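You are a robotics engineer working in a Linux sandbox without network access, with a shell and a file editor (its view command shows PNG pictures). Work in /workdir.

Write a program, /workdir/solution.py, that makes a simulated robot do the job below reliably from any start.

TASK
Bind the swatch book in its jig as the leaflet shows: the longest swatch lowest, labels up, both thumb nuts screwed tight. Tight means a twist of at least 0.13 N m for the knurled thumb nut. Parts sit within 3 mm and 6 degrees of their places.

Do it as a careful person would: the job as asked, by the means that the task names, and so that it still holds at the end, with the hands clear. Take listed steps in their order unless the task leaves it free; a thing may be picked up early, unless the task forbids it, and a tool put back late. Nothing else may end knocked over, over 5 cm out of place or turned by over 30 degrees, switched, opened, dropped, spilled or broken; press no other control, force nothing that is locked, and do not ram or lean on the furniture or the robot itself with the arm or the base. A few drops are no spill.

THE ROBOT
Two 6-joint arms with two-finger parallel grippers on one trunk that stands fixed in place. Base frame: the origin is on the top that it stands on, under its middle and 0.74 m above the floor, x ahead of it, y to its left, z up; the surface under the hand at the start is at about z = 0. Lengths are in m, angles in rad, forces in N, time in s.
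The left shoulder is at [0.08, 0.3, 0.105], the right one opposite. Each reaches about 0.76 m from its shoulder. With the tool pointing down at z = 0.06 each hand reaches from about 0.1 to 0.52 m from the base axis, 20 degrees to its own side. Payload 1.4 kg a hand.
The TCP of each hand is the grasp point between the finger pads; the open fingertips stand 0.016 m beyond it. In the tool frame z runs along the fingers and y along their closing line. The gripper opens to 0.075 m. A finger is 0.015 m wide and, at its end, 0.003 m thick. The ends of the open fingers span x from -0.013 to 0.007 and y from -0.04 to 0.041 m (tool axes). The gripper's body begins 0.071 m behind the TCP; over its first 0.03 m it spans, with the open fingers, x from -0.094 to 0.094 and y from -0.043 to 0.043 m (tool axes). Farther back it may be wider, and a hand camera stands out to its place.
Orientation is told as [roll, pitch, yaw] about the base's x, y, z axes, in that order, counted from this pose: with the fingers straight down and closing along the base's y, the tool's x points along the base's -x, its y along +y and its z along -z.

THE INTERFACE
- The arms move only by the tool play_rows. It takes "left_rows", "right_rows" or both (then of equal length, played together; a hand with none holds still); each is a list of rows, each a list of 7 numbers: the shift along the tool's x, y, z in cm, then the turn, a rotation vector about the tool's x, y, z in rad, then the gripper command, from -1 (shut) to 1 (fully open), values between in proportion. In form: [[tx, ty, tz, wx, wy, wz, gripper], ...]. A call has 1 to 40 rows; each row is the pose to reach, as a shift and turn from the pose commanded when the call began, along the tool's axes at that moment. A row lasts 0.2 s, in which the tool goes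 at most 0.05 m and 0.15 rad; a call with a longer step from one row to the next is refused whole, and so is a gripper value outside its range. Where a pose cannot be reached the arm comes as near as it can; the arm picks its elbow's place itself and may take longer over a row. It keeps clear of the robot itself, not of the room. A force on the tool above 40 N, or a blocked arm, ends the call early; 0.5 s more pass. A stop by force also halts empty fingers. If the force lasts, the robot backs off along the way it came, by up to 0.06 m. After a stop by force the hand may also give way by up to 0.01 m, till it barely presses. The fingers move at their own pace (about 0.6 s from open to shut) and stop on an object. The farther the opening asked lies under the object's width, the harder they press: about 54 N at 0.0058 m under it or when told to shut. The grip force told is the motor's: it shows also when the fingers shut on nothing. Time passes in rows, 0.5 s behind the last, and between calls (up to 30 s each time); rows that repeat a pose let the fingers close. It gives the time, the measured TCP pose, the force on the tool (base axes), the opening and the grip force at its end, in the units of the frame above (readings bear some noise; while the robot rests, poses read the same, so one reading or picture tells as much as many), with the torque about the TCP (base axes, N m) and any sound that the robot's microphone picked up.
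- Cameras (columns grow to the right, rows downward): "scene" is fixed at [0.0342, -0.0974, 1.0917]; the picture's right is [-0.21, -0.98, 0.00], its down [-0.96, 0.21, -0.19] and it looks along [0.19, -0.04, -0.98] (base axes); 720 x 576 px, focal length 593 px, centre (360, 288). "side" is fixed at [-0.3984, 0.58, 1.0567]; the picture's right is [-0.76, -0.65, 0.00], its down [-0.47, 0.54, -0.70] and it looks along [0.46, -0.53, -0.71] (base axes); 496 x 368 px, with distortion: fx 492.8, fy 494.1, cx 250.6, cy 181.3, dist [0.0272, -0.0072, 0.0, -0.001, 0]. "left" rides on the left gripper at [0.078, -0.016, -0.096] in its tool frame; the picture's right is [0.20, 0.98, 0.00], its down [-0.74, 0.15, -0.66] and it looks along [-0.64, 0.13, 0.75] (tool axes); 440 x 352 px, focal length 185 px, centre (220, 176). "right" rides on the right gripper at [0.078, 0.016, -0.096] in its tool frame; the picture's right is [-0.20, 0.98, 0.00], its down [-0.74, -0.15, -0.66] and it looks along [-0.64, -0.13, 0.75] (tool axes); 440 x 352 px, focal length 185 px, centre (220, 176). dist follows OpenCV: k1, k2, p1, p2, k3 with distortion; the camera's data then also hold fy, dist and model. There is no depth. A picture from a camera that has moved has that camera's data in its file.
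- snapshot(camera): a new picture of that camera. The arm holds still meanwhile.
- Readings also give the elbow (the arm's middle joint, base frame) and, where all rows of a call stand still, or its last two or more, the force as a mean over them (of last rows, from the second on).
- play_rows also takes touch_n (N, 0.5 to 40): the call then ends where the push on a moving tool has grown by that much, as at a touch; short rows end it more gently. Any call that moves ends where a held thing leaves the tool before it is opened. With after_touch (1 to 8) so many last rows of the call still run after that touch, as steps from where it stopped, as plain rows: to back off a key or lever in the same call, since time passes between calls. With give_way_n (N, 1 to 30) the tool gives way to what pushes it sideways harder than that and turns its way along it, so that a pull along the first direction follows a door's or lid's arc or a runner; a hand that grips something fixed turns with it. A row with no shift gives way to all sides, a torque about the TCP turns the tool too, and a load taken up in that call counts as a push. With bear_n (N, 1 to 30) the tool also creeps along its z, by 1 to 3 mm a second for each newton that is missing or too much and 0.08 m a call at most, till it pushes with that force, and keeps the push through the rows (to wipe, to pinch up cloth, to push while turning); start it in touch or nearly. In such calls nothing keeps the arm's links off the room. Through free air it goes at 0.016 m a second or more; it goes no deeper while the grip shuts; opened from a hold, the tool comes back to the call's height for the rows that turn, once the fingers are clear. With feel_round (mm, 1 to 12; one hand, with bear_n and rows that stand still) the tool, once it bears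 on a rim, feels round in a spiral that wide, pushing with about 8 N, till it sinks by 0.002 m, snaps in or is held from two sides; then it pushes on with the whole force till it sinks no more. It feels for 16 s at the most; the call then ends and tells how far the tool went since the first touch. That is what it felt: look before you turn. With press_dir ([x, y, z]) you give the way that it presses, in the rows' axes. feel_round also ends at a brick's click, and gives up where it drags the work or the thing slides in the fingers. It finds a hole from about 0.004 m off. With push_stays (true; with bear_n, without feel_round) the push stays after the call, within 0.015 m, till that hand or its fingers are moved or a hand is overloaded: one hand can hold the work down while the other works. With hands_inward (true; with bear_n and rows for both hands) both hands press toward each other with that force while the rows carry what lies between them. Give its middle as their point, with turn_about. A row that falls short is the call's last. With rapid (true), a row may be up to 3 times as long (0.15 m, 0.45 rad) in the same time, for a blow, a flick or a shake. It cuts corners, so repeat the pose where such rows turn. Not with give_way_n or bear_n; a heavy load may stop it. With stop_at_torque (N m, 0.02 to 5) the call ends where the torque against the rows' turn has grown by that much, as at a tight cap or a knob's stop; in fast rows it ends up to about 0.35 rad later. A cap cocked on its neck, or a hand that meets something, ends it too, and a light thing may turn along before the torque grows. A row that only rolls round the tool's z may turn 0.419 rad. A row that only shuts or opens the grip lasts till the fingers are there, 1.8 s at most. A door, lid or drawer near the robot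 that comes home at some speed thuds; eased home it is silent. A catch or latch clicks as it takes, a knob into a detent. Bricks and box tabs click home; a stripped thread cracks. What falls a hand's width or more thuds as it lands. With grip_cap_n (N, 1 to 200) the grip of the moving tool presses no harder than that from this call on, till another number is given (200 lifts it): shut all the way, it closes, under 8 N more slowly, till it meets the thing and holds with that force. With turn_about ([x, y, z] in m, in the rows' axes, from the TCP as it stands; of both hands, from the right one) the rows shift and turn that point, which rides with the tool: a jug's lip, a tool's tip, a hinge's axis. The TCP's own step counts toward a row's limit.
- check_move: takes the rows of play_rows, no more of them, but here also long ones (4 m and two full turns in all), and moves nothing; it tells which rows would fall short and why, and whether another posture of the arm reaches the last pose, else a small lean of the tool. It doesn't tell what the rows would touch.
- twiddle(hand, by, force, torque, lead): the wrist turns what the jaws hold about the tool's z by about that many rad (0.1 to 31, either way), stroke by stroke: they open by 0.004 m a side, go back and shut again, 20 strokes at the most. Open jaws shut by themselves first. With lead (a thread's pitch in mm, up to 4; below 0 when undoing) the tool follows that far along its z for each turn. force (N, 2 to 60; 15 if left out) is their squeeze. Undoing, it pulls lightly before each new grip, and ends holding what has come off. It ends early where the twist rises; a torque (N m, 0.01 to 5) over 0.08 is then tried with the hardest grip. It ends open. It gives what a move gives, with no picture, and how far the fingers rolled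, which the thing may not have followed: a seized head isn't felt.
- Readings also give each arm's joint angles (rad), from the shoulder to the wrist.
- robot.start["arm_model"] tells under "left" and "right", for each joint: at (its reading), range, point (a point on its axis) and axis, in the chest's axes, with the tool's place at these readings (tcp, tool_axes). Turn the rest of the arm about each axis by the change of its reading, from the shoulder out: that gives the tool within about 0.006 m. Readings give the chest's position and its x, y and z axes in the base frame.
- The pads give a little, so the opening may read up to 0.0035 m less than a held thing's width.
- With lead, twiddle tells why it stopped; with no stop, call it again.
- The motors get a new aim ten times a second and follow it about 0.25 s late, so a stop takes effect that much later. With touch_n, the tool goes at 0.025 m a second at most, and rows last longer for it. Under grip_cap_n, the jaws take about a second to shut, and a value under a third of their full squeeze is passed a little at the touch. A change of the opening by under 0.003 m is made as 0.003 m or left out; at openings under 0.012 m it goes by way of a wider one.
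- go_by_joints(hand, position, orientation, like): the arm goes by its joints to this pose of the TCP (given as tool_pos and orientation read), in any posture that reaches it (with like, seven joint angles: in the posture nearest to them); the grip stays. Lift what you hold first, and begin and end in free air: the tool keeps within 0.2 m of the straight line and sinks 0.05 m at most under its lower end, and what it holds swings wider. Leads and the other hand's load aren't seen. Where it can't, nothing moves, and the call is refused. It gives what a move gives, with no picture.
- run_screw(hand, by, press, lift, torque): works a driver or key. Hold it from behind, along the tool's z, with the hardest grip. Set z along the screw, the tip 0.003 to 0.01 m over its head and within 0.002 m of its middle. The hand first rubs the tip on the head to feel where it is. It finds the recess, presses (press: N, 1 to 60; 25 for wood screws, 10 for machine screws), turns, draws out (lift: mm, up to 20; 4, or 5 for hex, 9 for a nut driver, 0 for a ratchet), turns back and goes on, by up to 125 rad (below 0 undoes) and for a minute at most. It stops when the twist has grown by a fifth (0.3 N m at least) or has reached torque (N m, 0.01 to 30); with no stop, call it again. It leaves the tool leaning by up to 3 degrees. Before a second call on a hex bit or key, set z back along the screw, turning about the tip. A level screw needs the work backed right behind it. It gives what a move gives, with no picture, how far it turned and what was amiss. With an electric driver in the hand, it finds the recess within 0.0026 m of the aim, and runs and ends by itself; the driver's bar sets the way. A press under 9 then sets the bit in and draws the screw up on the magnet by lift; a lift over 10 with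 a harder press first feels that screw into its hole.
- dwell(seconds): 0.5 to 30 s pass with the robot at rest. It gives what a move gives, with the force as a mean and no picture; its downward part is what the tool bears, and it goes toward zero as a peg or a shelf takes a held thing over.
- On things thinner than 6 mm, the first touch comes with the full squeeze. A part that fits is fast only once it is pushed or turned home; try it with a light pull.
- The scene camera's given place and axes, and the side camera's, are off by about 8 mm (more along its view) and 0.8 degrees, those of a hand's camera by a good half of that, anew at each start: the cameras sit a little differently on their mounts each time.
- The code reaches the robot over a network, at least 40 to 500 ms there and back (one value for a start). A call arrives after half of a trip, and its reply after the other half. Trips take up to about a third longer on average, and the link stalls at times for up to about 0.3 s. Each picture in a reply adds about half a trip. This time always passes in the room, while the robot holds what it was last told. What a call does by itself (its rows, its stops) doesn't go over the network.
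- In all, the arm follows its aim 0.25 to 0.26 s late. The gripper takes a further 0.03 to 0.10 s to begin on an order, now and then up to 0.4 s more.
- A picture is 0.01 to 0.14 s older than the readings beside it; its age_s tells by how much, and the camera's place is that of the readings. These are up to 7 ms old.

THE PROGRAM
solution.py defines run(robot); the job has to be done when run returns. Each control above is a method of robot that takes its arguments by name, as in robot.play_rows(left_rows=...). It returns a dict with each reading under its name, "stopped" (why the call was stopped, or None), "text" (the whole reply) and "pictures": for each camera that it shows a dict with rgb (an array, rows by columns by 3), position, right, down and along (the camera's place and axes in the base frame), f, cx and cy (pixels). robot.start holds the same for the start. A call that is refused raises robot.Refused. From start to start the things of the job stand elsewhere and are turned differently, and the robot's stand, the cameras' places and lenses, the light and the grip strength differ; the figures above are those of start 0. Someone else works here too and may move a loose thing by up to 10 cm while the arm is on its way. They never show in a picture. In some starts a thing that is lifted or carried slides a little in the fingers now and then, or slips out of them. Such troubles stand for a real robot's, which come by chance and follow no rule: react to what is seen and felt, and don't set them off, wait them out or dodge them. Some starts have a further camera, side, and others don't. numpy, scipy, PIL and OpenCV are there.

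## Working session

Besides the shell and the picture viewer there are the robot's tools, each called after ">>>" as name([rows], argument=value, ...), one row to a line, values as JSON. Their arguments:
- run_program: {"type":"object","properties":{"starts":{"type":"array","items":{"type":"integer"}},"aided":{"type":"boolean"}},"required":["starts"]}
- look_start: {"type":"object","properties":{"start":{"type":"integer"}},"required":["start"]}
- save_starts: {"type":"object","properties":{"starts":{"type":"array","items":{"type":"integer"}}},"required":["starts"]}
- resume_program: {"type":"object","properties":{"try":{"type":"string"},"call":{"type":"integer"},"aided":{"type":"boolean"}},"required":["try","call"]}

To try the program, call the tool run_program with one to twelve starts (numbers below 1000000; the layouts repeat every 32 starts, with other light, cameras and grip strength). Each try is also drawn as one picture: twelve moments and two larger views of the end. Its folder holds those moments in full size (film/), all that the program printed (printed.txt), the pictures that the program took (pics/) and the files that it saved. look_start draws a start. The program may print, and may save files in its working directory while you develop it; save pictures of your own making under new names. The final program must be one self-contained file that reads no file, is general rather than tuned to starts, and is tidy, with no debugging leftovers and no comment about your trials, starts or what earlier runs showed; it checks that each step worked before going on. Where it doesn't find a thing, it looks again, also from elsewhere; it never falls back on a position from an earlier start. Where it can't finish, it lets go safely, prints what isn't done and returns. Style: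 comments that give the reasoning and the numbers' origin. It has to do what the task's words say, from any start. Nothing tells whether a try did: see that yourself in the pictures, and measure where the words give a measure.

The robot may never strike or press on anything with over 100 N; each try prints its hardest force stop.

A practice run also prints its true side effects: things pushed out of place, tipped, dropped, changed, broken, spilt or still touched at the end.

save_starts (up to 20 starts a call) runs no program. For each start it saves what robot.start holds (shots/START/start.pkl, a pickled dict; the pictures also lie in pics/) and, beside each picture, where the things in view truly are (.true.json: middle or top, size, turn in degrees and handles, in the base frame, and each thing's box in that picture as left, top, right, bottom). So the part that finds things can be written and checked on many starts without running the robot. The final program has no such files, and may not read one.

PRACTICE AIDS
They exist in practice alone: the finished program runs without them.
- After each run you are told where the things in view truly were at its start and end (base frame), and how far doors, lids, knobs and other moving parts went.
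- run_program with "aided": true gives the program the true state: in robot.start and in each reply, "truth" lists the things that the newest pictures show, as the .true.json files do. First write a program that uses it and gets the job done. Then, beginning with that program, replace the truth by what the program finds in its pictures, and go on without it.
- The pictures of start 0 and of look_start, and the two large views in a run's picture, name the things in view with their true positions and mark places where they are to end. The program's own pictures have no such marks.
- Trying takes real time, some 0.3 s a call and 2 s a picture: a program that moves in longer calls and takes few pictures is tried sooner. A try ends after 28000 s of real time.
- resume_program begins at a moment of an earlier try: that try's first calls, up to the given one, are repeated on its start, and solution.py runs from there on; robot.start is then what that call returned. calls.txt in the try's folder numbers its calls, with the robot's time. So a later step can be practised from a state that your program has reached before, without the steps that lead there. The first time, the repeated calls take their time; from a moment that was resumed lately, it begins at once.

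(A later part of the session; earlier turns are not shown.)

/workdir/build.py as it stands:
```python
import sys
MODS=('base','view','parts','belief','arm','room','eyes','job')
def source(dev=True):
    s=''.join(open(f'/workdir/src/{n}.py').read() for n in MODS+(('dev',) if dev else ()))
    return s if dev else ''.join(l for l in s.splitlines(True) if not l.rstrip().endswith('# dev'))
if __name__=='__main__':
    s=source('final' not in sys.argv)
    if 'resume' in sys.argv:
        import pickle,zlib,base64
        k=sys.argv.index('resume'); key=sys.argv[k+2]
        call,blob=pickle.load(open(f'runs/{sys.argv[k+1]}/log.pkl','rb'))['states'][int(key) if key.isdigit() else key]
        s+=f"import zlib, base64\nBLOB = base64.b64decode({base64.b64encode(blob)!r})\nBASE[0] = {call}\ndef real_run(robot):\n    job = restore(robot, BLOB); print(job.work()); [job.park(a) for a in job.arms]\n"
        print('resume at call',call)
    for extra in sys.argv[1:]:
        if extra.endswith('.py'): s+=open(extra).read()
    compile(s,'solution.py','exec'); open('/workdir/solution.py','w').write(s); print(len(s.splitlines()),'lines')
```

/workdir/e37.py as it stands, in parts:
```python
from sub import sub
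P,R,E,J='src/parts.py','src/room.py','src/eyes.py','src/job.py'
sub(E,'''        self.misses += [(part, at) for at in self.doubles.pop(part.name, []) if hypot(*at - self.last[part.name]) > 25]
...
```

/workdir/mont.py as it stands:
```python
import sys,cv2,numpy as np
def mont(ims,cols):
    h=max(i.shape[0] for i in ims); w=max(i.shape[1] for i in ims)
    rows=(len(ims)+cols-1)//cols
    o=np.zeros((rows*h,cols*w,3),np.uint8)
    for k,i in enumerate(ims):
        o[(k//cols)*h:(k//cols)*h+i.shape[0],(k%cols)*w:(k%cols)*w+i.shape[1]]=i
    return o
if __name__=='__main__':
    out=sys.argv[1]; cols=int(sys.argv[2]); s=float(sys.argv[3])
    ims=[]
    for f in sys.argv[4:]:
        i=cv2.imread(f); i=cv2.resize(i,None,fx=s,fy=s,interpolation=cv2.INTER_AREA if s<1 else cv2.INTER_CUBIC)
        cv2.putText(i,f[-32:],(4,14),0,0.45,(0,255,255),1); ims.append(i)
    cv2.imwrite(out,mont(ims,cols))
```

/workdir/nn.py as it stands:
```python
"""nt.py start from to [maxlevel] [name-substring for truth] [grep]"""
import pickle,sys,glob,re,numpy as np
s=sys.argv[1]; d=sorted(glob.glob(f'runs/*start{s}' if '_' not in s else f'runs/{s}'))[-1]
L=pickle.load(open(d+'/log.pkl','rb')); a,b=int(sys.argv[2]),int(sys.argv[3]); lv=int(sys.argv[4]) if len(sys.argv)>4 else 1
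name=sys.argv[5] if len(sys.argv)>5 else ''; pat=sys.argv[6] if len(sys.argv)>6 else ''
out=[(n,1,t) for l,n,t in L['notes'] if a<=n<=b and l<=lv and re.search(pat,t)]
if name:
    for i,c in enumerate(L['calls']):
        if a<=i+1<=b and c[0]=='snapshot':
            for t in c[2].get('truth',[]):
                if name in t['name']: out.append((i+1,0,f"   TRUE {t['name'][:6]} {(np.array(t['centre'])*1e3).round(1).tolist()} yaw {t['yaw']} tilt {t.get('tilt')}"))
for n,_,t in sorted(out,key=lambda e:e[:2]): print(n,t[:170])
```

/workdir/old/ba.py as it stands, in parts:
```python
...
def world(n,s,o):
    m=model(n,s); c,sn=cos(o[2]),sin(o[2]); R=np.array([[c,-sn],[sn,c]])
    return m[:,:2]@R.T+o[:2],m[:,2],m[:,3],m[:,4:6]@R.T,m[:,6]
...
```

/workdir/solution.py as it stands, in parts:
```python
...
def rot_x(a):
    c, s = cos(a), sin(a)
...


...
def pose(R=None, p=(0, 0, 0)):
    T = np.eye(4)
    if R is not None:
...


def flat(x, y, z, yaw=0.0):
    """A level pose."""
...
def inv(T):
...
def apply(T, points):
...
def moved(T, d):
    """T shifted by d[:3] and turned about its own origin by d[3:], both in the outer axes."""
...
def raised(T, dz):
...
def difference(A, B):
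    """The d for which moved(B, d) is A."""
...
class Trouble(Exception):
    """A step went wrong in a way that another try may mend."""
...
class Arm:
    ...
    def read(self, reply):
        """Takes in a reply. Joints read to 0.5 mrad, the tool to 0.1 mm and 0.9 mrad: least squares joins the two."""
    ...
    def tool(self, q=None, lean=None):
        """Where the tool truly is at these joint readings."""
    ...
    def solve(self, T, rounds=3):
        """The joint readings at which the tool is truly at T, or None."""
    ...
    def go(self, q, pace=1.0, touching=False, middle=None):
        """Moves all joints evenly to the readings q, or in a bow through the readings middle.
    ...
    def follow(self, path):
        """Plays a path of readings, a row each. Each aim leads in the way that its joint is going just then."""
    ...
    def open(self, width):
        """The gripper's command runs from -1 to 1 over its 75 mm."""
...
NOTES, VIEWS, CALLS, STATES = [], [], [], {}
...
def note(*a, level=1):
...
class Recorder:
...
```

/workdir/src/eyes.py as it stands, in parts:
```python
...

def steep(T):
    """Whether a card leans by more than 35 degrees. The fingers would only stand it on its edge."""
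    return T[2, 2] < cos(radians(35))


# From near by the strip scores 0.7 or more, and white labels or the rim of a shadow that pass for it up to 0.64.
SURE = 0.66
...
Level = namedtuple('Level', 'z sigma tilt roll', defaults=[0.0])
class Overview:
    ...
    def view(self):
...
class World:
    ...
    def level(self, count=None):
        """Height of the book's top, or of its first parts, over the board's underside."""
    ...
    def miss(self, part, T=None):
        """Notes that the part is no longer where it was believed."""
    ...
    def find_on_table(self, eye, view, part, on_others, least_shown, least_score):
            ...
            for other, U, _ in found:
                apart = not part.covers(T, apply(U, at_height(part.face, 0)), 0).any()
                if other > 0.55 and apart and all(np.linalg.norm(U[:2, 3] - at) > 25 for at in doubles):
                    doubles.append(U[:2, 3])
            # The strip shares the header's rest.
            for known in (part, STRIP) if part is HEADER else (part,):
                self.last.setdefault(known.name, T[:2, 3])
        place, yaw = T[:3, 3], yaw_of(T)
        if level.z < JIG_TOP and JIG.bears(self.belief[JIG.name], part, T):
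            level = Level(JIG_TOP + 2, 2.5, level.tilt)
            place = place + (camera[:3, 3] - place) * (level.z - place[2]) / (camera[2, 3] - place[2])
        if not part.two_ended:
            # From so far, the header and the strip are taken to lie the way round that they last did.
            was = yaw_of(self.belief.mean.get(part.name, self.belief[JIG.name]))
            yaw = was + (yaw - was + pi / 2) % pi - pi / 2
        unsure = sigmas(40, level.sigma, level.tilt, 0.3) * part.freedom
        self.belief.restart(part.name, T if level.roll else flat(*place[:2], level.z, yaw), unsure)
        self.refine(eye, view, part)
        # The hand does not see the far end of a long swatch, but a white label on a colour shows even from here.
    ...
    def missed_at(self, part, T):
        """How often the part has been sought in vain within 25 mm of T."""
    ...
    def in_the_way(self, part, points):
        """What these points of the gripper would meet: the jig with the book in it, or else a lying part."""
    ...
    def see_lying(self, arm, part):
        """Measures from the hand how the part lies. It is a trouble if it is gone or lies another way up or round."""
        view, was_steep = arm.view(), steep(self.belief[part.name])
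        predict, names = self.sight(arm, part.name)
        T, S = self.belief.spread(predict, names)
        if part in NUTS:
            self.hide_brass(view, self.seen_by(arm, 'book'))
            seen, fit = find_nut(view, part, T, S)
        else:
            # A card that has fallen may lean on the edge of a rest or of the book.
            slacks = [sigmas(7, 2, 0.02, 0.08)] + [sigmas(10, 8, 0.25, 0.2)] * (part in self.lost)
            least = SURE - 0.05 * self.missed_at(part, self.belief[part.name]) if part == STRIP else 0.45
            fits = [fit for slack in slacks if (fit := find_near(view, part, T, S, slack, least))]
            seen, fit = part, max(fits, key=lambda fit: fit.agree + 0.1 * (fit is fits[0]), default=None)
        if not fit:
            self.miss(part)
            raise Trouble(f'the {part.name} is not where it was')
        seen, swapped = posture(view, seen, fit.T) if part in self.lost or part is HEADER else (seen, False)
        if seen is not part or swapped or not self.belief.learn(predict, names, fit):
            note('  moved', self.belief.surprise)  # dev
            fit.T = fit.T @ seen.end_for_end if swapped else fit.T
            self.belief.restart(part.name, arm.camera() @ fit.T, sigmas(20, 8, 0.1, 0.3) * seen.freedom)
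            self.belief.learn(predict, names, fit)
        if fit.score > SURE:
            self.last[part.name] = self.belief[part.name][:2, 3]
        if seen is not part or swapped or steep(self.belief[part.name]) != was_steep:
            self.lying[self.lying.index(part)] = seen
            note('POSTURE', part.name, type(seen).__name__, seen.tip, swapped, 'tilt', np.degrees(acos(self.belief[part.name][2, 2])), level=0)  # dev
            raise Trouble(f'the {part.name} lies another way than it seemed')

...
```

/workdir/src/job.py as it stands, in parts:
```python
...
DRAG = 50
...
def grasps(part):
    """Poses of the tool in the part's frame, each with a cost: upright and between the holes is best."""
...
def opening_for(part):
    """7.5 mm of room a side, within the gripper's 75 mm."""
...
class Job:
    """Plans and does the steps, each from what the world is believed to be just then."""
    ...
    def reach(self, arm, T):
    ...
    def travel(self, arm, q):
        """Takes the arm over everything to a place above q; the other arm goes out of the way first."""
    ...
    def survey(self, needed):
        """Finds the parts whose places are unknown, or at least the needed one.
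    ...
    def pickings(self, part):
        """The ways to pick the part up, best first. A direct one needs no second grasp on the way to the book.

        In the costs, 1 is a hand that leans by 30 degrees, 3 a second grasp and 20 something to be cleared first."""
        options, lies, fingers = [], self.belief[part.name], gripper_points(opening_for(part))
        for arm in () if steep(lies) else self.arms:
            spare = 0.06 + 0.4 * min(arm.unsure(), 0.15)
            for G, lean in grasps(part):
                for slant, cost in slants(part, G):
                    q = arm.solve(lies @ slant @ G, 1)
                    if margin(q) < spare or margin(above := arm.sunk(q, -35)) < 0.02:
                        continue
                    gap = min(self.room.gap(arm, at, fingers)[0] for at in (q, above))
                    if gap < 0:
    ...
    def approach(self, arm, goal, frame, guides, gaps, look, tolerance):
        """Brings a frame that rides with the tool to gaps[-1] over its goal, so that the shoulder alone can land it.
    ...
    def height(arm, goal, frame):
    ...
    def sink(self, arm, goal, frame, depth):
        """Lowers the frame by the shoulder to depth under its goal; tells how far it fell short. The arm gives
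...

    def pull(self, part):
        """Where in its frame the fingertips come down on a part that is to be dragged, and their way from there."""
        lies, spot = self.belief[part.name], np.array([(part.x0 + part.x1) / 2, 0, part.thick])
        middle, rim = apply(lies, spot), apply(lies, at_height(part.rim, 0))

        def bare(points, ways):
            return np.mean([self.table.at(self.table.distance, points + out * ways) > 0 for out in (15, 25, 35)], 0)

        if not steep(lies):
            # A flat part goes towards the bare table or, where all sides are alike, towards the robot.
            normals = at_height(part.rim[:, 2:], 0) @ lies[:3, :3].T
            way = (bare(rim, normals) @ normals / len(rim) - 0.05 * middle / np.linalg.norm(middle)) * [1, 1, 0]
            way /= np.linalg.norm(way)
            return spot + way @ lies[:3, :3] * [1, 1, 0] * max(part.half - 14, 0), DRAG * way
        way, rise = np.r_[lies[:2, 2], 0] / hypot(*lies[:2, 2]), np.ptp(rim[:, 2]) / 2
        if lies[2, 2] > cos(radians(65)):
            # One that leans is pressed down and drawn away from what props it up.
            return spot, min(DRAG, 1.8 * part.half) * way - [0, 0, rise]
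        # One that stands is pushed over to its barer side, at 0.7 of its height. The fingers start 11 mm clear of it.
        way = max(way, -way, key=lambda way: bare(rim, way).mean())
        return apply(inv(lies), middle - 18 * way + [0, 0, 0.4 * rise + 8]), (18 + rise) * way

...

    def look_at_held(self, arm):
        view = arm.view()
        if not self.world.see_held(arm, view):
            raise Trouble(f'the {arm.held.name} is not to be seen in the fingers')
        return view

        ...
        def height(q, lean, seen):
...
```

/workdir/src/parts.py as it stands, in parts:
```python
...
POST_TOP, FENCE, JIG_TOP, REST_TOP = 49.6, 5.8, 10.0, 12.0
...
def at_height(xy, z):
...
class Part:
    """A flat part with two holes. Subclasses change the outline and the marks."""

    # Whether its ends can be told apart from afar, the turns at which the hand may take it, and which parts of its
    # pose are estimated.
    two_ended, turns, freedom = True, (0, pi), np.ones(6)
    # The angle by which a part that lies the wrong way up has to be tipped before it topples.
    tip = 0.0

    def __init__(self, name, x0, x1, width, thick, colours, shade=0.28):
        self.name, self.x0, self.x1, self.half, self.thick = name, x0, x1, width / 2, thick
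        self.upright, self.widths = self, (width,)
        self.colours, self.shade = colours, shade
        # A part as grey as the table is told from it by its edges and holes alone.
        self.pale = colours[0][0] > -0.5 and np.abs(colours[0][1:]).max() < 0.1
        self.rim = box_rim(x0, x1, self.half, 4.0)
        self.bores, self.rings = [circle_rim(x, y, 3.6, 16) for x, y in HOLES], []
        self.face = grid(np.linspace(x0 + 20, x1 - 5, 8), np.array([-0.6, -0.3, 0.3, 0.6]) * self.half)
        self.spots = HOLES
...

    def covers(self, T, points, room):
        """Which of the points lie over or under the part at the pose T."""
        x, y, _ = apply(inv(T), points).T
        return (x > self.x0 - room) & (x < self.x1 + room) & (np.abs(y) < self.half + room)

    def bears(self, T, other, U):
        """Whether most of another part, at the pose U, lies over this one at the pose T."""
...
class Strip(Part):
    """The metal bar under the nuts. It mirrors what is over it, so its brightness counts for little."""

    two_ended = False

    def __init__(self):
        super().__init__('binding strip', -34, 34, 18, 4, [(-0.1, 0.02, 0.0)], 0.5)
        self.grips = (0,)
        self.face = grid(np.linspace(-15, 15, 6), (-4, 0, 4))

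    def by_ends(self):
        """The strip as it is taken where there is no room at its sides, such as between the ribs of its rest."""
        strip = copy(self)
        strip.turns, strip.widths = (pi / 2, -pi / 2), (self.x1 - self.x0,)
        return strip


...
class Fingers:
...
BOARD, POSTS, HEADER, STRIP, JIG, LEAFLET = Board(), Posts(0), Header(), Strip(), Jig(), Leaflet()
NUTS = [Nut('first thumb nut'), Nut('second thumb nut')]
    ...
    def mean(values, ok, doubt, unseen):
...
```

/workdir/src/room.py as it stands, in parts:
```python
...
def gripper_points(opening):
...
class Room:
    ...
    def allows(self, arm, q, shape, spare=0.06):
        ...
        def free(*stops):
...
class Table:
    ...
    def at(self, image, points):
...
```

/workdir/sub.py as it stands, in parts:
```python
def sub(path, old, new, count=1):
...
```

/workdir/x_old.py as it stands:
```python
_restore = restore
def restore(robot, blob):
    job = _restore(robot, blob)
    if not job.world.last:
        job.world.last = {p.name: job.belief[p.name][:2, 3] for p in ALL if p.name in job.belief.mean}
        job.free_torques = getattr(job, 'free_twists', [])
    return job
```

View /workdir/v/a.png

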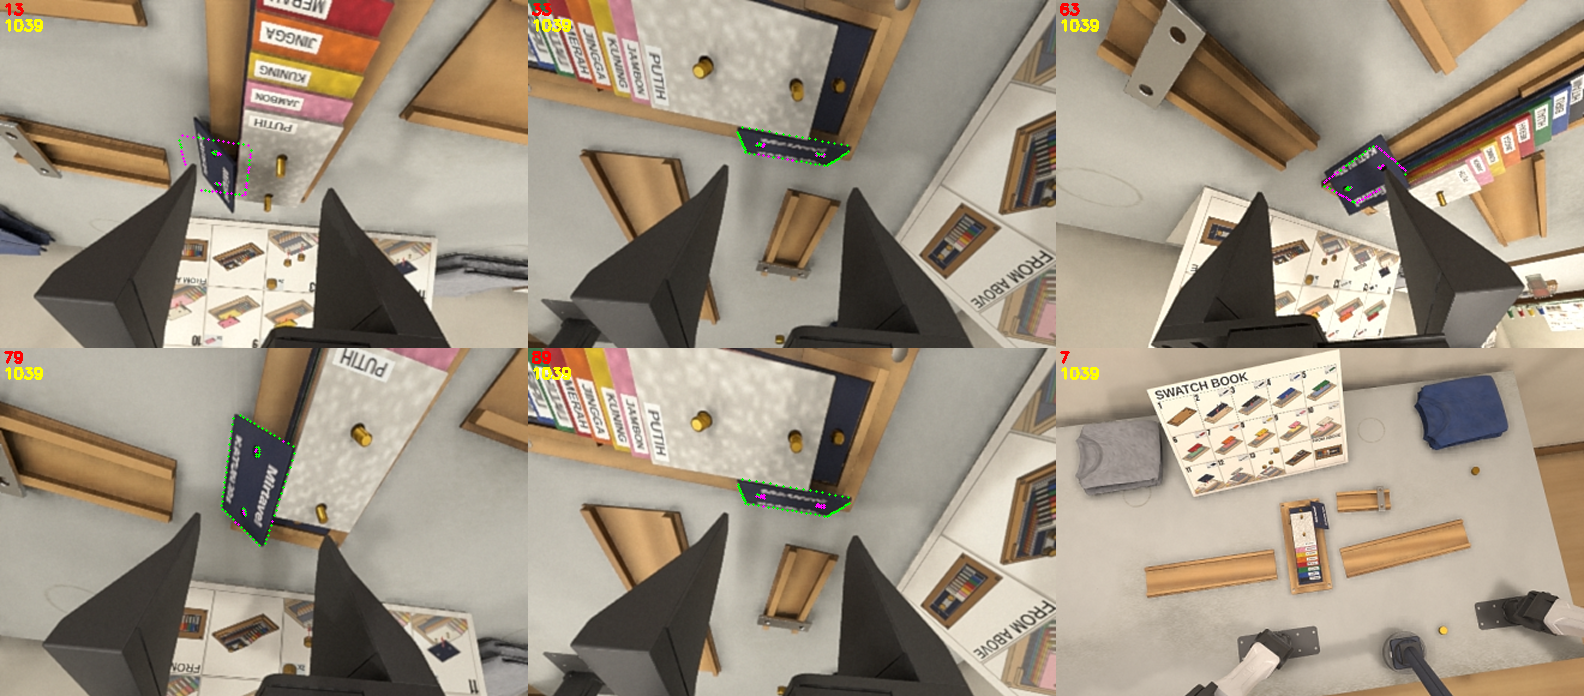

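```bash
cd /workdir && cat > e38.py <<'EOF'
from sub import sub
P,R,E,J='src/parts.py','src/room.py','src/eyes.py','src/job.py'
sub(E,'''def steep(T):
    """Whether a card leans by more than 35 degrees. The fingers would only stand it on its edge."""
    return T[2, 2] < cos(radians(35))


''','')
sub(P,'''    # The angle by which a part that lies the wrong way up has to be tipped before it topples.
    tip = 0.0
''','''    # The angle by which a part that lies the wrong way up has to be tipped before it topples.
    tip = 0.0
    # Where a card leans by more than this, the lower finger meets the table and the hand only stands it on its edge.
    steepest = radians(35)
''')
sub(P,'''    def covers(self, T, points, room):
''','''    def steep(self, T):
        return T[2, 2] < cos(self.steepest)

    def covers(self, T, points, room):
''')
sub(P,'''so its brightness counts for little."""

    two_ended = False
''','''so its brightness counts for little."""

    # By its ends it can be taken even where it leans.
    two_ended, steepest = False, radians(60)
''')
sub(E,"arm.view(), steep(self.belief[part.name])","arm.view(), part.steep(self.belief[part.name])")
sub(E,"or steep(self.belief[part.name]) != was_steep","or part.steep(self.belief[part.name]) != was_steep")
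sub(E,"            level = Level(JIG_TOP + 2, 2.5, level.tilt)\n","            level = level._replace(z=JIG_TOP + 2, sigma=2.5)\n")
sub(E,"        if level.z < JIG_TOP and JIG.bears(","        if level.z < JIG_TOP and not level.roll and JIG.bears(")
sub(J,"() if steep(lies) else","() if part.steep(lies) else")
old=open(J).read()
a=old.index("    def pull(self, part):"); b=old.index("    def look_at_held(self, arm):")
new='''    def pulls(self, part):
        """Where the fingertips may come down to move a part, and their level way from there; best first."""
        lies = self.belief[part.name]
        rim, middle = apply(lies, at_height(part.rim, 0)), apply(lies, [(part.x0 + part.x1) / 2, 0, part.thick])

        def bare(ways):
            return np.mean([self.table.at(self.table.distance, rim + out * ways) > 0 for out in (15, 25, 35)], axis=0)

        def both(way):
            return sorted((way, -way), key=lambda way: -bare(way).mean())

        if not part.steep(lies):
            # A flat part is drawn by its face towards the bare table or, where all sides are alike, towards the robot.
            normals = at_height(part.rim[:, 2:], 0) @ lies[:3, :3].T
            way = (bare(normals) @ normals / len(rim) - 0.05 * middle / np.linalg.norm(middle)) * [1, 1, 0]
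            way /= np.linalg.norm(way)
            return [(middle + (way - lies[:3, 2] * (lies[:3, 2] @ way)) * max(part.half - 14, 0), DRAG * way)]
        across, top = np.r_[lies[:2, 2], 0] / hypot(*lies[:2, 2]), rim[:, 2].max()
        along = np.cross(across, [0, 0, 1])
        # One that stands is pushed over near its top. One that leans is pushed by its end till it is off its prop, a
        # little above its middle so that the fingertips pass over the jig. They start some 10 mm clear of it.
        over = [(np.r_[middle[:2], top] - 18 * way, (18 + part.half) * way) for way in both(across)]
        upper = middle + 0.35 * (top - middle[2]) / hypot(*lies[:2, 2]) * np.cross(along, lies[:3, 2])
        ends = [(upper - (np.ptp(rim @ way) / 2 + 20) * way, (20 + DRAG) * way) for way in both(along)]
        return over + ends if lies[2, 2] < cos(Strip.steepest) else ends

    def poise(self, part, spot, way):
        """The arm and the tool's pose over a spot from which the closed fingers best go this way, or None."""
        lies, fingers, options = self.belief[part.name], gripper_points(4), []
        for arm in self.arms:
            for G, cost in grasps(NUTS[0]):
                G = raised(G, NUTS[0].reach_below)
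                qs = [arm.solve(flat(*spot + shift) @ G, 1) for shift in ([0, 0, 25], [0, 0, -8], way - [0, 0, 8])]
                if all(self.room.allows(arm, q, fingers) for q in qs):
                    met = [self.world.in_the_way(part, apply(G, fingers) + spot + share * way) for share in (0, 0.5, 1)]
                    # The camera should not see the part edge on.
                    sight = apply(G, self.belief[arm.mount][:3, 3]) + [0, 0, 50]
                    cost += 3 * (1 - abs(sight @ lies[:3, 2]) / np.linalg.norm(sight)) + 3 * any(met)
                    options += [] if met[0] else [(cost + max(map(strain, qs)), arm, G)]
        return min(options, key=lambda option: option[0])[1:] if options else None

    def drag(self, part):
        """Moves a part that the fingers can't get round with their closed tips, so that it comes to lie flat and free.

        They are aimed 8 mm under their spot, and so press on a face with about 5 N."""
        self.survey(part)
        lies = self.belief[part.name]
        choices = [(*found, spot, way) for spot, way in self.pulls(part) if (found := self.poise(part, spot, way))]
        if not choices:
            self.hindered.clear()
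            self.world.miss(part)
            raise Trouble(f'the {part.name} is out of reach')
        # Each try that has left it in this place passes the turn to the next best way.
        arm, G, spot, way = choices[self.world.missed_at(part, lies) % len(choices)]
        note('DRAG', part.name, arm.name, way, 'tilt', np.degrees(acos(lies[2, 2])), 'at', spot, 'tool x', G[:3, 0], 'of', len(choices), level=0)  # dev

        def goal():
            return flat(*apply(self.belief[part.name] @ inv(lies), spot))

        self.travel(arm, self.reach(arm, goal() @ G))
        arm.open(opening_for(part))
        self.world.see_lying(arm, part)
        arm.open(4)
        self.approach(arm, goal, lambda: inv(G), np.zeros((1, 3)), (20, 8), lambda: None, 2.5)
        self.sink(arm, goal(), inv(G), 8)
        before = arm.tool()
        # A face holds the fingertips up, and the path keeps them pressed on it; beside a part they are down already.
        press = [0, 0, -8 - self.height(arm, goal(), inv(G))]
        path = [moved(before, np.r_[share * way + press, 0, 0, 0]) for share in np.linspace(0, 1, 14)]
        arm.follow(np.array([self.reach(arm, T) for T in path]))
        note('  dragged', difference(arm.tool(), before)[:3], press, arm.reply[arm.name + '_ft_force'])  # dev
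        arm.go(arm.q, 1.0, True)
        self.world.miss(part, moved(self.belief[part.name], np.r_[way, 0, 0, 0]))
        self.hindered.clear()
        self.failed.clear()
        self.survey(part.upright)

'''
open(J,'w').write(old[:a]+new+old[b:])
EOF
python e38.py
cat > x_one.py <<'EOF'
class Enough(Exception): pass
LIMIT = [260]
_get = Recorder.__getattr__
def _limited(s, name):
    if len(CALLS) > LIMIT[0]: raise Enough()
    return _get(s, name)
Recorder.__getattr__ = _limited
_accept = Job.accept
def accept(self, arm, view, part):
    if _accept(self, arm, view, part): note('DONE', part.name, level=0); raise Enough()
    return False
Job.accept = accept
EOF
python build.py && python t_lint.py; python - <<'EOF'
exec(open('/workdir/solution.py').read())
import numpy as np
lies=flat(371,156,22,0.05)@pose(rot_x(0.87))
across=np.r_[lies[:2,2],0]/hypot(*lies[:2,2]); along=np.cross(across,[0,0,1]); print(across,along,np.cross(along,lies[:3,2]))
EOF
python build.py resume 035_start1039 t364 x_old.py x_one.py
```

```text
2556 lines
unused [('run', 2445)]
local unused probes 379 {'poses'}
local unused outline 587 {'eye'}
undefined {'refusal'}
2459 lines; over 120: 0 max 120
no docstring: []
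[ 0.04997917 -0.99875026  0.        ] [-0.99875026 -0.04997917  0.        ] [-0.0322279   0.64402068  0.76432894]
resume at call 364
2580 lines
```

>>> resume_program(try="035_start1039", call=364, aided=true)

```text
start 1039: the program ran to its end; ended at 1052 s after 185 calls; force stops 0; side effects: none; picture: runs/037_start1039/film.png
truly, at the start (base frame, m): back board middle [0.404, 0.42, 0.025], turned 171.0 degrees; black swatch card middle [0.263, -0.098, 0.014], turned -84.0 degrees; blue swatch card middle [0.263, 0.405, 0.014], turned -90.0 degrees; green swatch card middle [0.263, 0.575, 0.014], turned -90.0 degrees; red swatch card middle [0.246, 0.071, 0.014], turned -84.0 degrees; orange swatch card middle [0.263, 0.49, 0.014], turned -90.0 degrees; yellow swatch card middle [0.272, -0.183, 0.014], turned -84.0 degrees; pink swatch card middle [0.263, 0.32, 0.014], turned -90.0 degrees; white swatch card middle [0.127, 0.143, 0.002], turned -177.0 degrees; header card middle [0.403, 0.068, 0.014], turned -94.0 degrees; binding strip middle [0.396, -0.012, 0.014], turned -94.0 degrees; knurled thumb nut middle [0.038, -0.108, 0.007], turned -130.0 degrees; knurled thumb nut middle [0.439, -0.276, 0.007], turned 119.0 degrees; binding leaflet middle [0.588, 0.274, 0.133], turned -85.0 degrees; folded blue t-shirt middle [0.605, -0.26, 0.031], turned 3.0 degrees; ribbed rest middle [0.263, 0.445, 0.006], turned -90.0 degrees
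truly, at the end (base frame, m): back board middle [0.301, 0.201, 0.035], turned -90.0 degrees; black swatch card middle [0.293, 0.2, 0.016], turned -90.0 degrees; blue swatch card middle [0.297, 0.202, 0.02], turned -90.0 degrees; green swatch card middle [0.303, 0.201, 0.024], turned -90.0 degrees; red swatch card middle [0.31, 0.201, 0.028], turned -90.0 degrees; orange swatch card middle [0.316, 0.201, 0.032], turned -90.0 degrees; yellow swatch card middle [0.323, 0.201, 0.036], turned -90.0 degrees; pink swatch card middle [0.328, 0.201, 0.04], turned -89.0 degrees; white swatch card middle [0.335, 0.2, 0.044], turned -88.0 degrees; header card middle [0.342, 0.201, 0.047], turned -90.0 degrees; binding strip middle [0.401, -0.033, 0.014], turned -95.0 degrees; knurled thumb nut middle [0.038, -0.108, 0.007], turned -130.0 degrees; knurled thumb nut middle [0.439, -0.276, 0.007], turned 119.0 degrees; ribbed rest middle [0.405, 0.012, 0.006], turned -95.0 degrees; binding leaflet middle [0.588, 0.274, 0.133], turned -85.0 degrees; ribbed rest middle [0.263, 0.448, 0.006], turned -90.0 degrees
calls 185 troubles 3 ["'DONE', part.name, level=0); raise Enough()\n                                                                         ^^^^^^^^^^^^^^\n<run_path>.Enough\n"]
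```

```bash
cd /workdir && python nn.py 037_start1039 0 200 1 header | grep -v -E "trim|jig|posts|ink|ends" | awk '!/TRUE/ || $0!~prev {print} /TRUE/ {prev=$4 $5 $6; gsub(/[\[\]]/,"",prev); prev=substr($0,index($0,"TRUE")); gsub(/[\[\]]/,".",prev)}' | head -90
```

```text
3   find header card score 0.22 agree 0.70 0.52 off [3.3 0.67 -7.1 -0.32 0.95 0.65]
3   in place header card off [99.0 99.0 99.0 9900.0 9900.0 9900.0]
7 scene scene header card 0.54 [376.5 148.8 7.0] 2.9
7 scene scene header card 0.54 [376.5 148.8 7.0] 2.9
13 scene left arm header card 0.68 [369.7 159.5 24.3] 0.07
17 DRAG header card left [69.9 4.3 -0.00] tilt 49.3 at [320.8 159.1 28.7] tool x [-0.87 -0.50 0.00] of 2
23   find header card score 0.69 agree 0.81 0.81 off [-2.3 0.57 3.0 -2.7 1.79 -4.0]
23   find header card score 0.68 agree 0.78 0.77 off [-3.0 1.08 3.7 -2.7 2.6 -4.3]
28   dragged [71.4 1.03 -3.6] [0.00 0.00 -4.7] [-8.8 2.1 -1.80]
35    TRUE header [371.0, 145.0, 11.0] yaw -90.0 tilt 20
35 scene scene header card 0.63 [374.7 146.5 7.0] -0.01
35 PICK header card left cost 25.1 G 0.00 -0.00 flip False
41   find header card score 0.77 agree 0.84 0.84 off [-0.18 0.93 0.45 6.9 -0.65 -0.10]
41   find header card score 0.77 agree 0.84 0.84 off [-0.22 0.91 0.54 7.4 -0.71 -0.01]
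41 TROUBLE there is no room for the fingers beside the header card
47 DRAG header card left [6.5 -49.6 -0.00] tilt 19.5 at [376.3 133.7 7.2] tool x [-0.50 -0.87 0.00] of 1
53   find header card score 0.80 agree 0.89 0.88 off [0.40 -0.85 0.33 -0.09 -0.75 -0.08]
53   find header card score 0.80 agree 0.88 0.88 off [0.38 -0.87 0.30 0.00 -1.32 -0.09]
58   dragged [7.4 -44.9 -6.2] [0.00 0.00 -11.1] [-7.7 6.7 0.70]
65    TRUE header [371.0, 141.0, 10.0] yaw -90.0 tilt 18
65 scene scene header card 0.57 [374.6 140.9 7.0] -0.04
65 scene scene header card 0.57 [374.6 140.9 7.0] -0.04
71 scene left arm header card 0.57 [375.2 143.2 7.0] -0.14
74 scene left arm header card 0.50 [374.9 128.5 7.0] 0.02
83 scene right arm header card 0.61 [373.8 136.8 7.0] -0.10
83 PICK header card left cost 25.1 G 0.00 -0.00 flip False
92   find header card score 0.74 agree 0.33 0.35 off [0.87 1.63 -0.99 0.37 0.83 6.8]
92   find header card score 0.82 agree 0.77 0.77 off [-0.82 0.48 3.5 34.0 5.1 6.1]
92   moved 327.0
92 TROUBLE there is no room for the fingers beside the header card
96 DRAG header card left [1.14 -50.0 -0.00] tilt 18.6 at [375.6 128.1 5.7] tool x [-0.50 -0.87 0.00] of 1
102   find header card score 0.82 agree 0.94 0.94 off [-0.37 0.74 0.63 -0.72 1.31 -0.60]
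102   find header card score 0.82 agree 0.93 0.93 off [-0.37 0.70 0.80 -1.54 1.91 -0.58]
107   dragged [1.56 -46.3 -9.0] [0.00 0.00 -10.4] [-8.0 5.6 -0.10]
114    TRUE header [370.0, 133.0, 8.0] yaw -90.0 tilt 13
114 scene scene header card 0.62 [373.3 133.8 7.0] -0.03
114 PICK header card left cost 0.10 G 0.00 -0.00 flip False
120   find header card score 0.83 agree 0.90 0.90 off [0.43 0.36 -1.46 0.01 0.24 -0.36]
120   find header card score 0.83 agree 0.90 0.90 off [0.43 0.37 -1.46 0.02 0.26 -0.35]
120 TROUBLE there is no room for the fingers beside the header card
126 DRAG header card left [-7.2 -49.5 -0.00] tilt 13.0 at [372.0 120.1 5.9] tool x [-0.50 -0.87 0.00] of 1
132   find header card score 0.81 agree 0.74 0.74 off [0.52 -0.38 -0.45 0.66 -0.76 0.20]
132   find header card score 0.81 agree 0.74 0.74 off [0.52 -0.36 -0.58 1.31 -1.66 0.16]
137   dragged [-4.1 -42.8 -6.7] [0.00 0.00 -9.4] [-6.7 6.9 1.60]
144    TRUE header [369.0, 125.0, 7.0] yaw -90.0 tilt 11
144 scene scene header card 0.63 [372.1 125.0 7.0] -0.00
144 PICK header card left cost 0.10 G 0.00 -0.00 flip False
150   find header card score 0.81 agree 0.90 0.90 off [0.45 0.59 -1.71 -0.14 -0.50 0.38]
150   find header card score 0.81 agree 0.90 0.90 off [0.45 0.59 -1.71 -0.13 -0.51 0.38]
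152   find header card score 0.74 agree 0.88 0.88 off [0.91 -0.20 -0.75 -0.29 -0.78 0.22]
152   find header card score 0.74 agree 0.88 0.88 off [0.92 -0.19 -0.79 -0.29 -0.85 0.22]
154   find header card score 0.74 agree 0.92 0.92 off [0.36 -0.04 -0.45 -0.24 -0.08 -0.07]
154   find header card score 0.74 agree 0.92 0.92 off [0.37 -0.03 -0.47 -0.24 -0.10 -0.07]
156   down, short 3.0
157   shut 55.0 21.5
158    TRUE header [369.0, 124.0, 7.0] yaw -90.0 tilt 11
158   find header card score 0.72 agree 0.95 0.95 off [-0.24 -0.07 -0.53 -0.16 0.04 0.63]
158   held [0.09 -0.06 16.5] [-0.30 -0.17 -0.56] 0.88
163    TRUE header [343.0, 202.0, 69.0] yaw -90.0 tilt 2
163   find header card score 0.67 agree 0.88 0.89 off [0.07 -0.04 0.07 0.17 0.24 0.13]
163   held [0.04 -0.08 16.5] [-0.37 -0.02 -0.63] 0.36
165    TRUE header [342.0, 199.0, 69.0] yaw -90.0 tilt 2
165   find header card score 0.66 agree 0.86 0.86 off [-0.08 -0.04 -0.01 0.09 -0.12 0.01]
165   held [0.08 -0.10 16.5] [-0.41 -0.08 -0.63] 0.21
166   enter 0.00 0.00 depth 1.51 at [0.13 0.08 -1.51 -1.34 0.92 0.26] F [-5.6 1.70 4.3]
167   enter 0.00 0.00 depth 1.61 at [-0.17 -0.54 -1.61 -1.68 1.60 0.33] F [-3.2 0.70 3.6]
168   enter 0.00 0.00 depth 1.81 at [-0.11 -0.51 -1.81 -1.50 2.6 0.42] F [-6.0 1.80 5.3]
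169   enter 0.00 0.00 depth 1.61 at [-0.57 -0.28 -1.61 -1.57 2.9 0.38] F [-4.0 1.50 5.5]
170    TRUE header [341.0, 200.0, 61.0] yaw -90.0 tilt 1
170   find header card score 0.68 agree 0.95 0.75 off [0.08 0.05 -0.01 0.14 -2.4 0.06]
170   held [0.03 -0.09 16.4] [-0.43 -1.26 -0.63] 14.5
171   enter 0.00 0.00 depth 1.60 at [-0.57 -0.26 -1.60 -1.54 1.75 0.39] F [-4.9 0.10 5.2]
171 MISS header card 0.00 0.00
174    TRUE header [343.0, 202.0, 69.0] yaw -90.0 tilt 2
174   find header card score 0.68 agree 0.90 0.90 off [-0.19 -0.06 0.46 0.01 -1.18 -0.01]
174   held [0.02 -0.10 16.4] [-0.42 -1.83 -0.63] 4.4
176    TRUE header [344.0, 200.0, 69.0] yaw -90.0 tilt 2
176   find header card score 0.67 agree 0.92 0.92 off [-0.15 -0.03 0.09 0.02 -0.98 -0.13]
176   held [0.05 -0.10 16.4] [-0.42 -2.3 -0.60] 2.4
177   enter 1.50 0.00 depth 7.3 at [0.89 0.04 -7.3 -0.94 1.73 0.12] F [-3.3 1.50 0.40]
177   enter 1.50 0.00 depth 7.3 at [0.89 0.04 -7.3 -0.94 1.73 0.12] F [-3.3 1.50 0.40]
178    TRUE header [342.0, 200.0, 55.0] yaw -90.0 tilt 1
178   find header card score 0.70 agree 0.74 0.74 off [-0.10 -0.01 0.06 -0.12 -0.40 -0.20]
178   held [0.07 -0.10 16.4] [-0.39 -2.4 -0.57] 0.61
179   enter 1.50 0.00 depth 7.3 at [0.86 0.05 -7.3 -0.96 1.60 0.09] F [-2.7 1.70 0.40]
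180 PUT header card [0.89 0.69 -0.54 -0.42 0.25 0.54]
185    TRUE header [342.0, 201.0, 47.0] yaw -90.0 tilt 0
185   find header card score 0.77 agree 0.75 0.75 off [0.09 1.34 -1.13 0.28 0.83 0.57]
185   in place header card off [0.09 1.34 -1.13 0.28 0.83 0.57]
185 DONE header card
```

```bash
cd /workdir && for d in runs/03[0-5]_*; do n=$(grep -c "^0 [0-9]* DRAG" $d/notes.txt 2>/dev/null); [ "$n" != "0" ] && echo $d $n $(grep -E "DRAG" $d/notes.txt | head -3 | cut -d' ' -f2,4,5 | tr '\n' ';'); done; python vm.py 037_start1039:35,53,65,102,144,120 z1.2 n3; python build.py resume 033_start1029 t571 x_old.py x_one.py
```

```text
runs/030_start114 1 23 white swatch;
runs/030_start19 1 23 white swatch;
runs/030_start236 4 539 binding strip;567 binding strip;912 binding strip;
runs/030_start94 5 23 white swatch;52 white swatch;81 white swatch;
runs/033_start1037 2 519 header card;552 header card;
runs/035_start1036 1 548 binding strip;
runs/035_start1039 2 1297 header card;1409 header card;
resume at call 571
2580 lines
```

View /workdir/v/a.png

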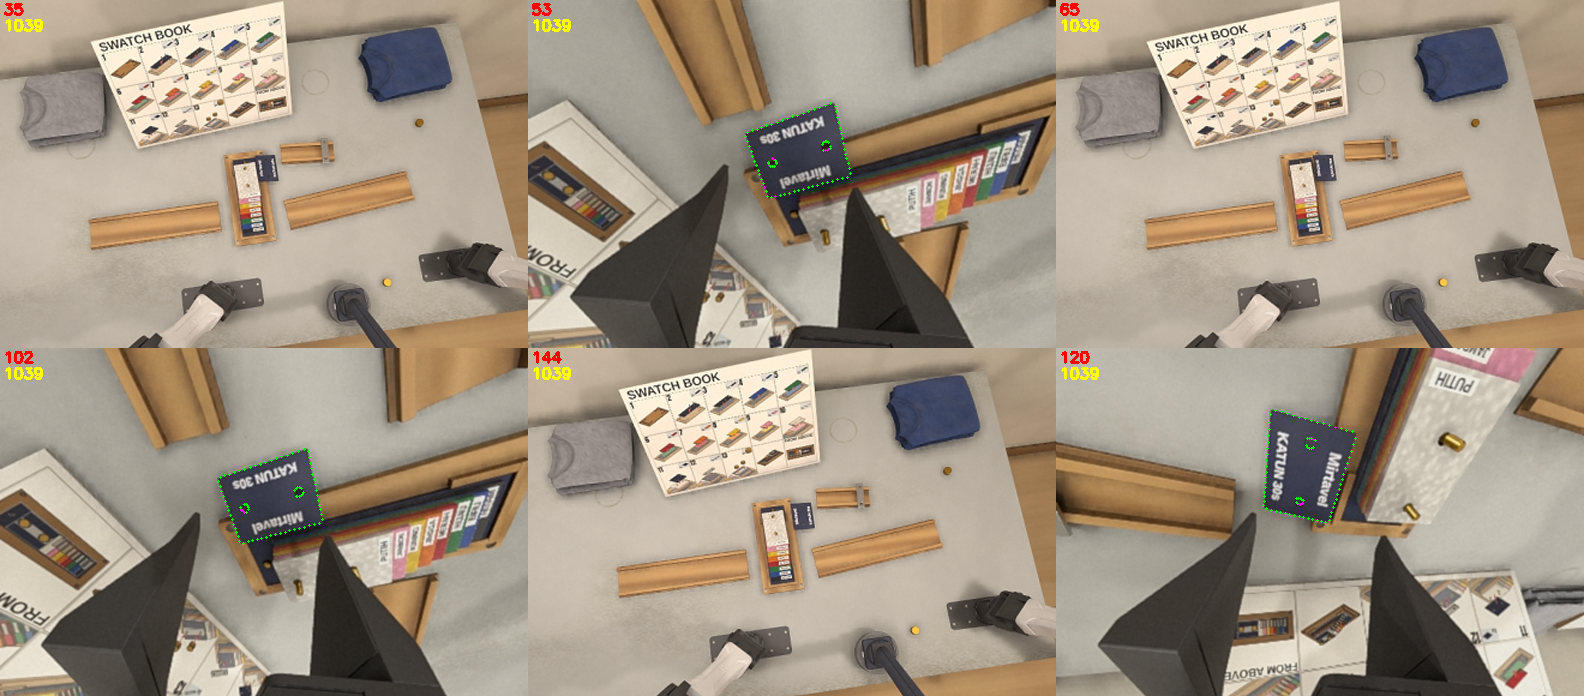

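>>> resume_program(try="033_start1029", call=571, aided=true)

```text
start 1029: the program ran to its end; ended at 1705 s after 241 calls; force stops 0; side effects: none; picture: runs/038_start1029/film.png
truly, at the start (base frame, m): back board middle [0.36, 0.163, 0.025], turned 12.0 degrees; black swatch card middle [0.286, -0.329, 0.014], turned -85.0 degrees; blue swatch card middle [0.187, 0.229, 0.014], turned -93.0 degrees; green swatch card middle [0.197, 0.398, 0.014], turned -93.0 degrees; red swatch card middle [0.272, -0.159, 0.014], turned -85.0 degrees; orange swatch card middle [0.192, 0.313, 0.014], turned -93.0 degrees; yellow swatch card middle [0.293, -0.413, 0.014], turned -85.0 degrees; pink swatch card middle [0.182, 0.144, 0.014], turned -93.0 degrees; white swatch card middle [0.541, -0.27, 0.002], turned 92.0 degrees; header card middle [0.4, -0.13, 0.014], turned -90.0 degrees; binding strip middle [0.4, -0.21, 0.014], turned -90.0 degrees; knurled thumb nut middle [0.469, -0.057, 0.007], turned -63.0 degrees; knurled thumb nut middle [0.084, -0.135, 0.007], turned 99.0 degrees; ribbed rest middle [0.282, -0.284, 0.006], turned -85.0 degrees; ribbed rest middle [0.4, -0.165, 0.006], turned -90.0 degrees; ribbed rest middle [0.189, 0.268, 0.006], turned -93.0 degrees
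truly, at the end (base frame, m): back board middle [0.3, -0.001, 0.035], turned -90.0 degrees; black swatch card middle [0.29, 0.0, 0.016], turned -90.0 degrees; blue swatch card middle [0.296, -0.001, 0.02], turned -90.0 degrees; green swatch card middle [0.303, -0.001, 0.024], turned -90.0 degrees; red swatch card middle [0.309, 0.0, 0.028], turned -90.0 degrees; orange swatch card middle [0.315, 0.0, 0.032], turned -90.0 degrees; yellow swatch card middle [0.321, 0.0, 0.035], turned -90.0 degrees; pink swatch card middle [0.327, -0.001, 0.039], turned -90.0 degrees; white swatch card middle [0.333, 0.0, 0.043], turned -90.0 degrees; header card middle [0.341, -0.001, 0.047], turned -90.0 degrees; binding strip middle [0.341, -0.001, 0.05], turned -90.0 degrees; knurled thumb nut middle [0.469, -0.057, 0.007], turned -63.0 degrees; knurled thumb nut middle [0.084, -0.135, 0.007], turned 99.0 degrees; ribbed rest middle [0.395, -0.17, 0.006], turned -89.0 degrees; binding leaflet middle [0.604, 0.028, 0.133], turned -90.0 degrees; ribbed rest middle [0.282, -0.282, 0.006], turned -85.0 degrees
calls 241 troubles 6 ["'DONE', part.name, level=0); raise Enough()\n                                                                         ^^^^^^^^^^^^^^\n<run_path>.Enough\n"]
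```

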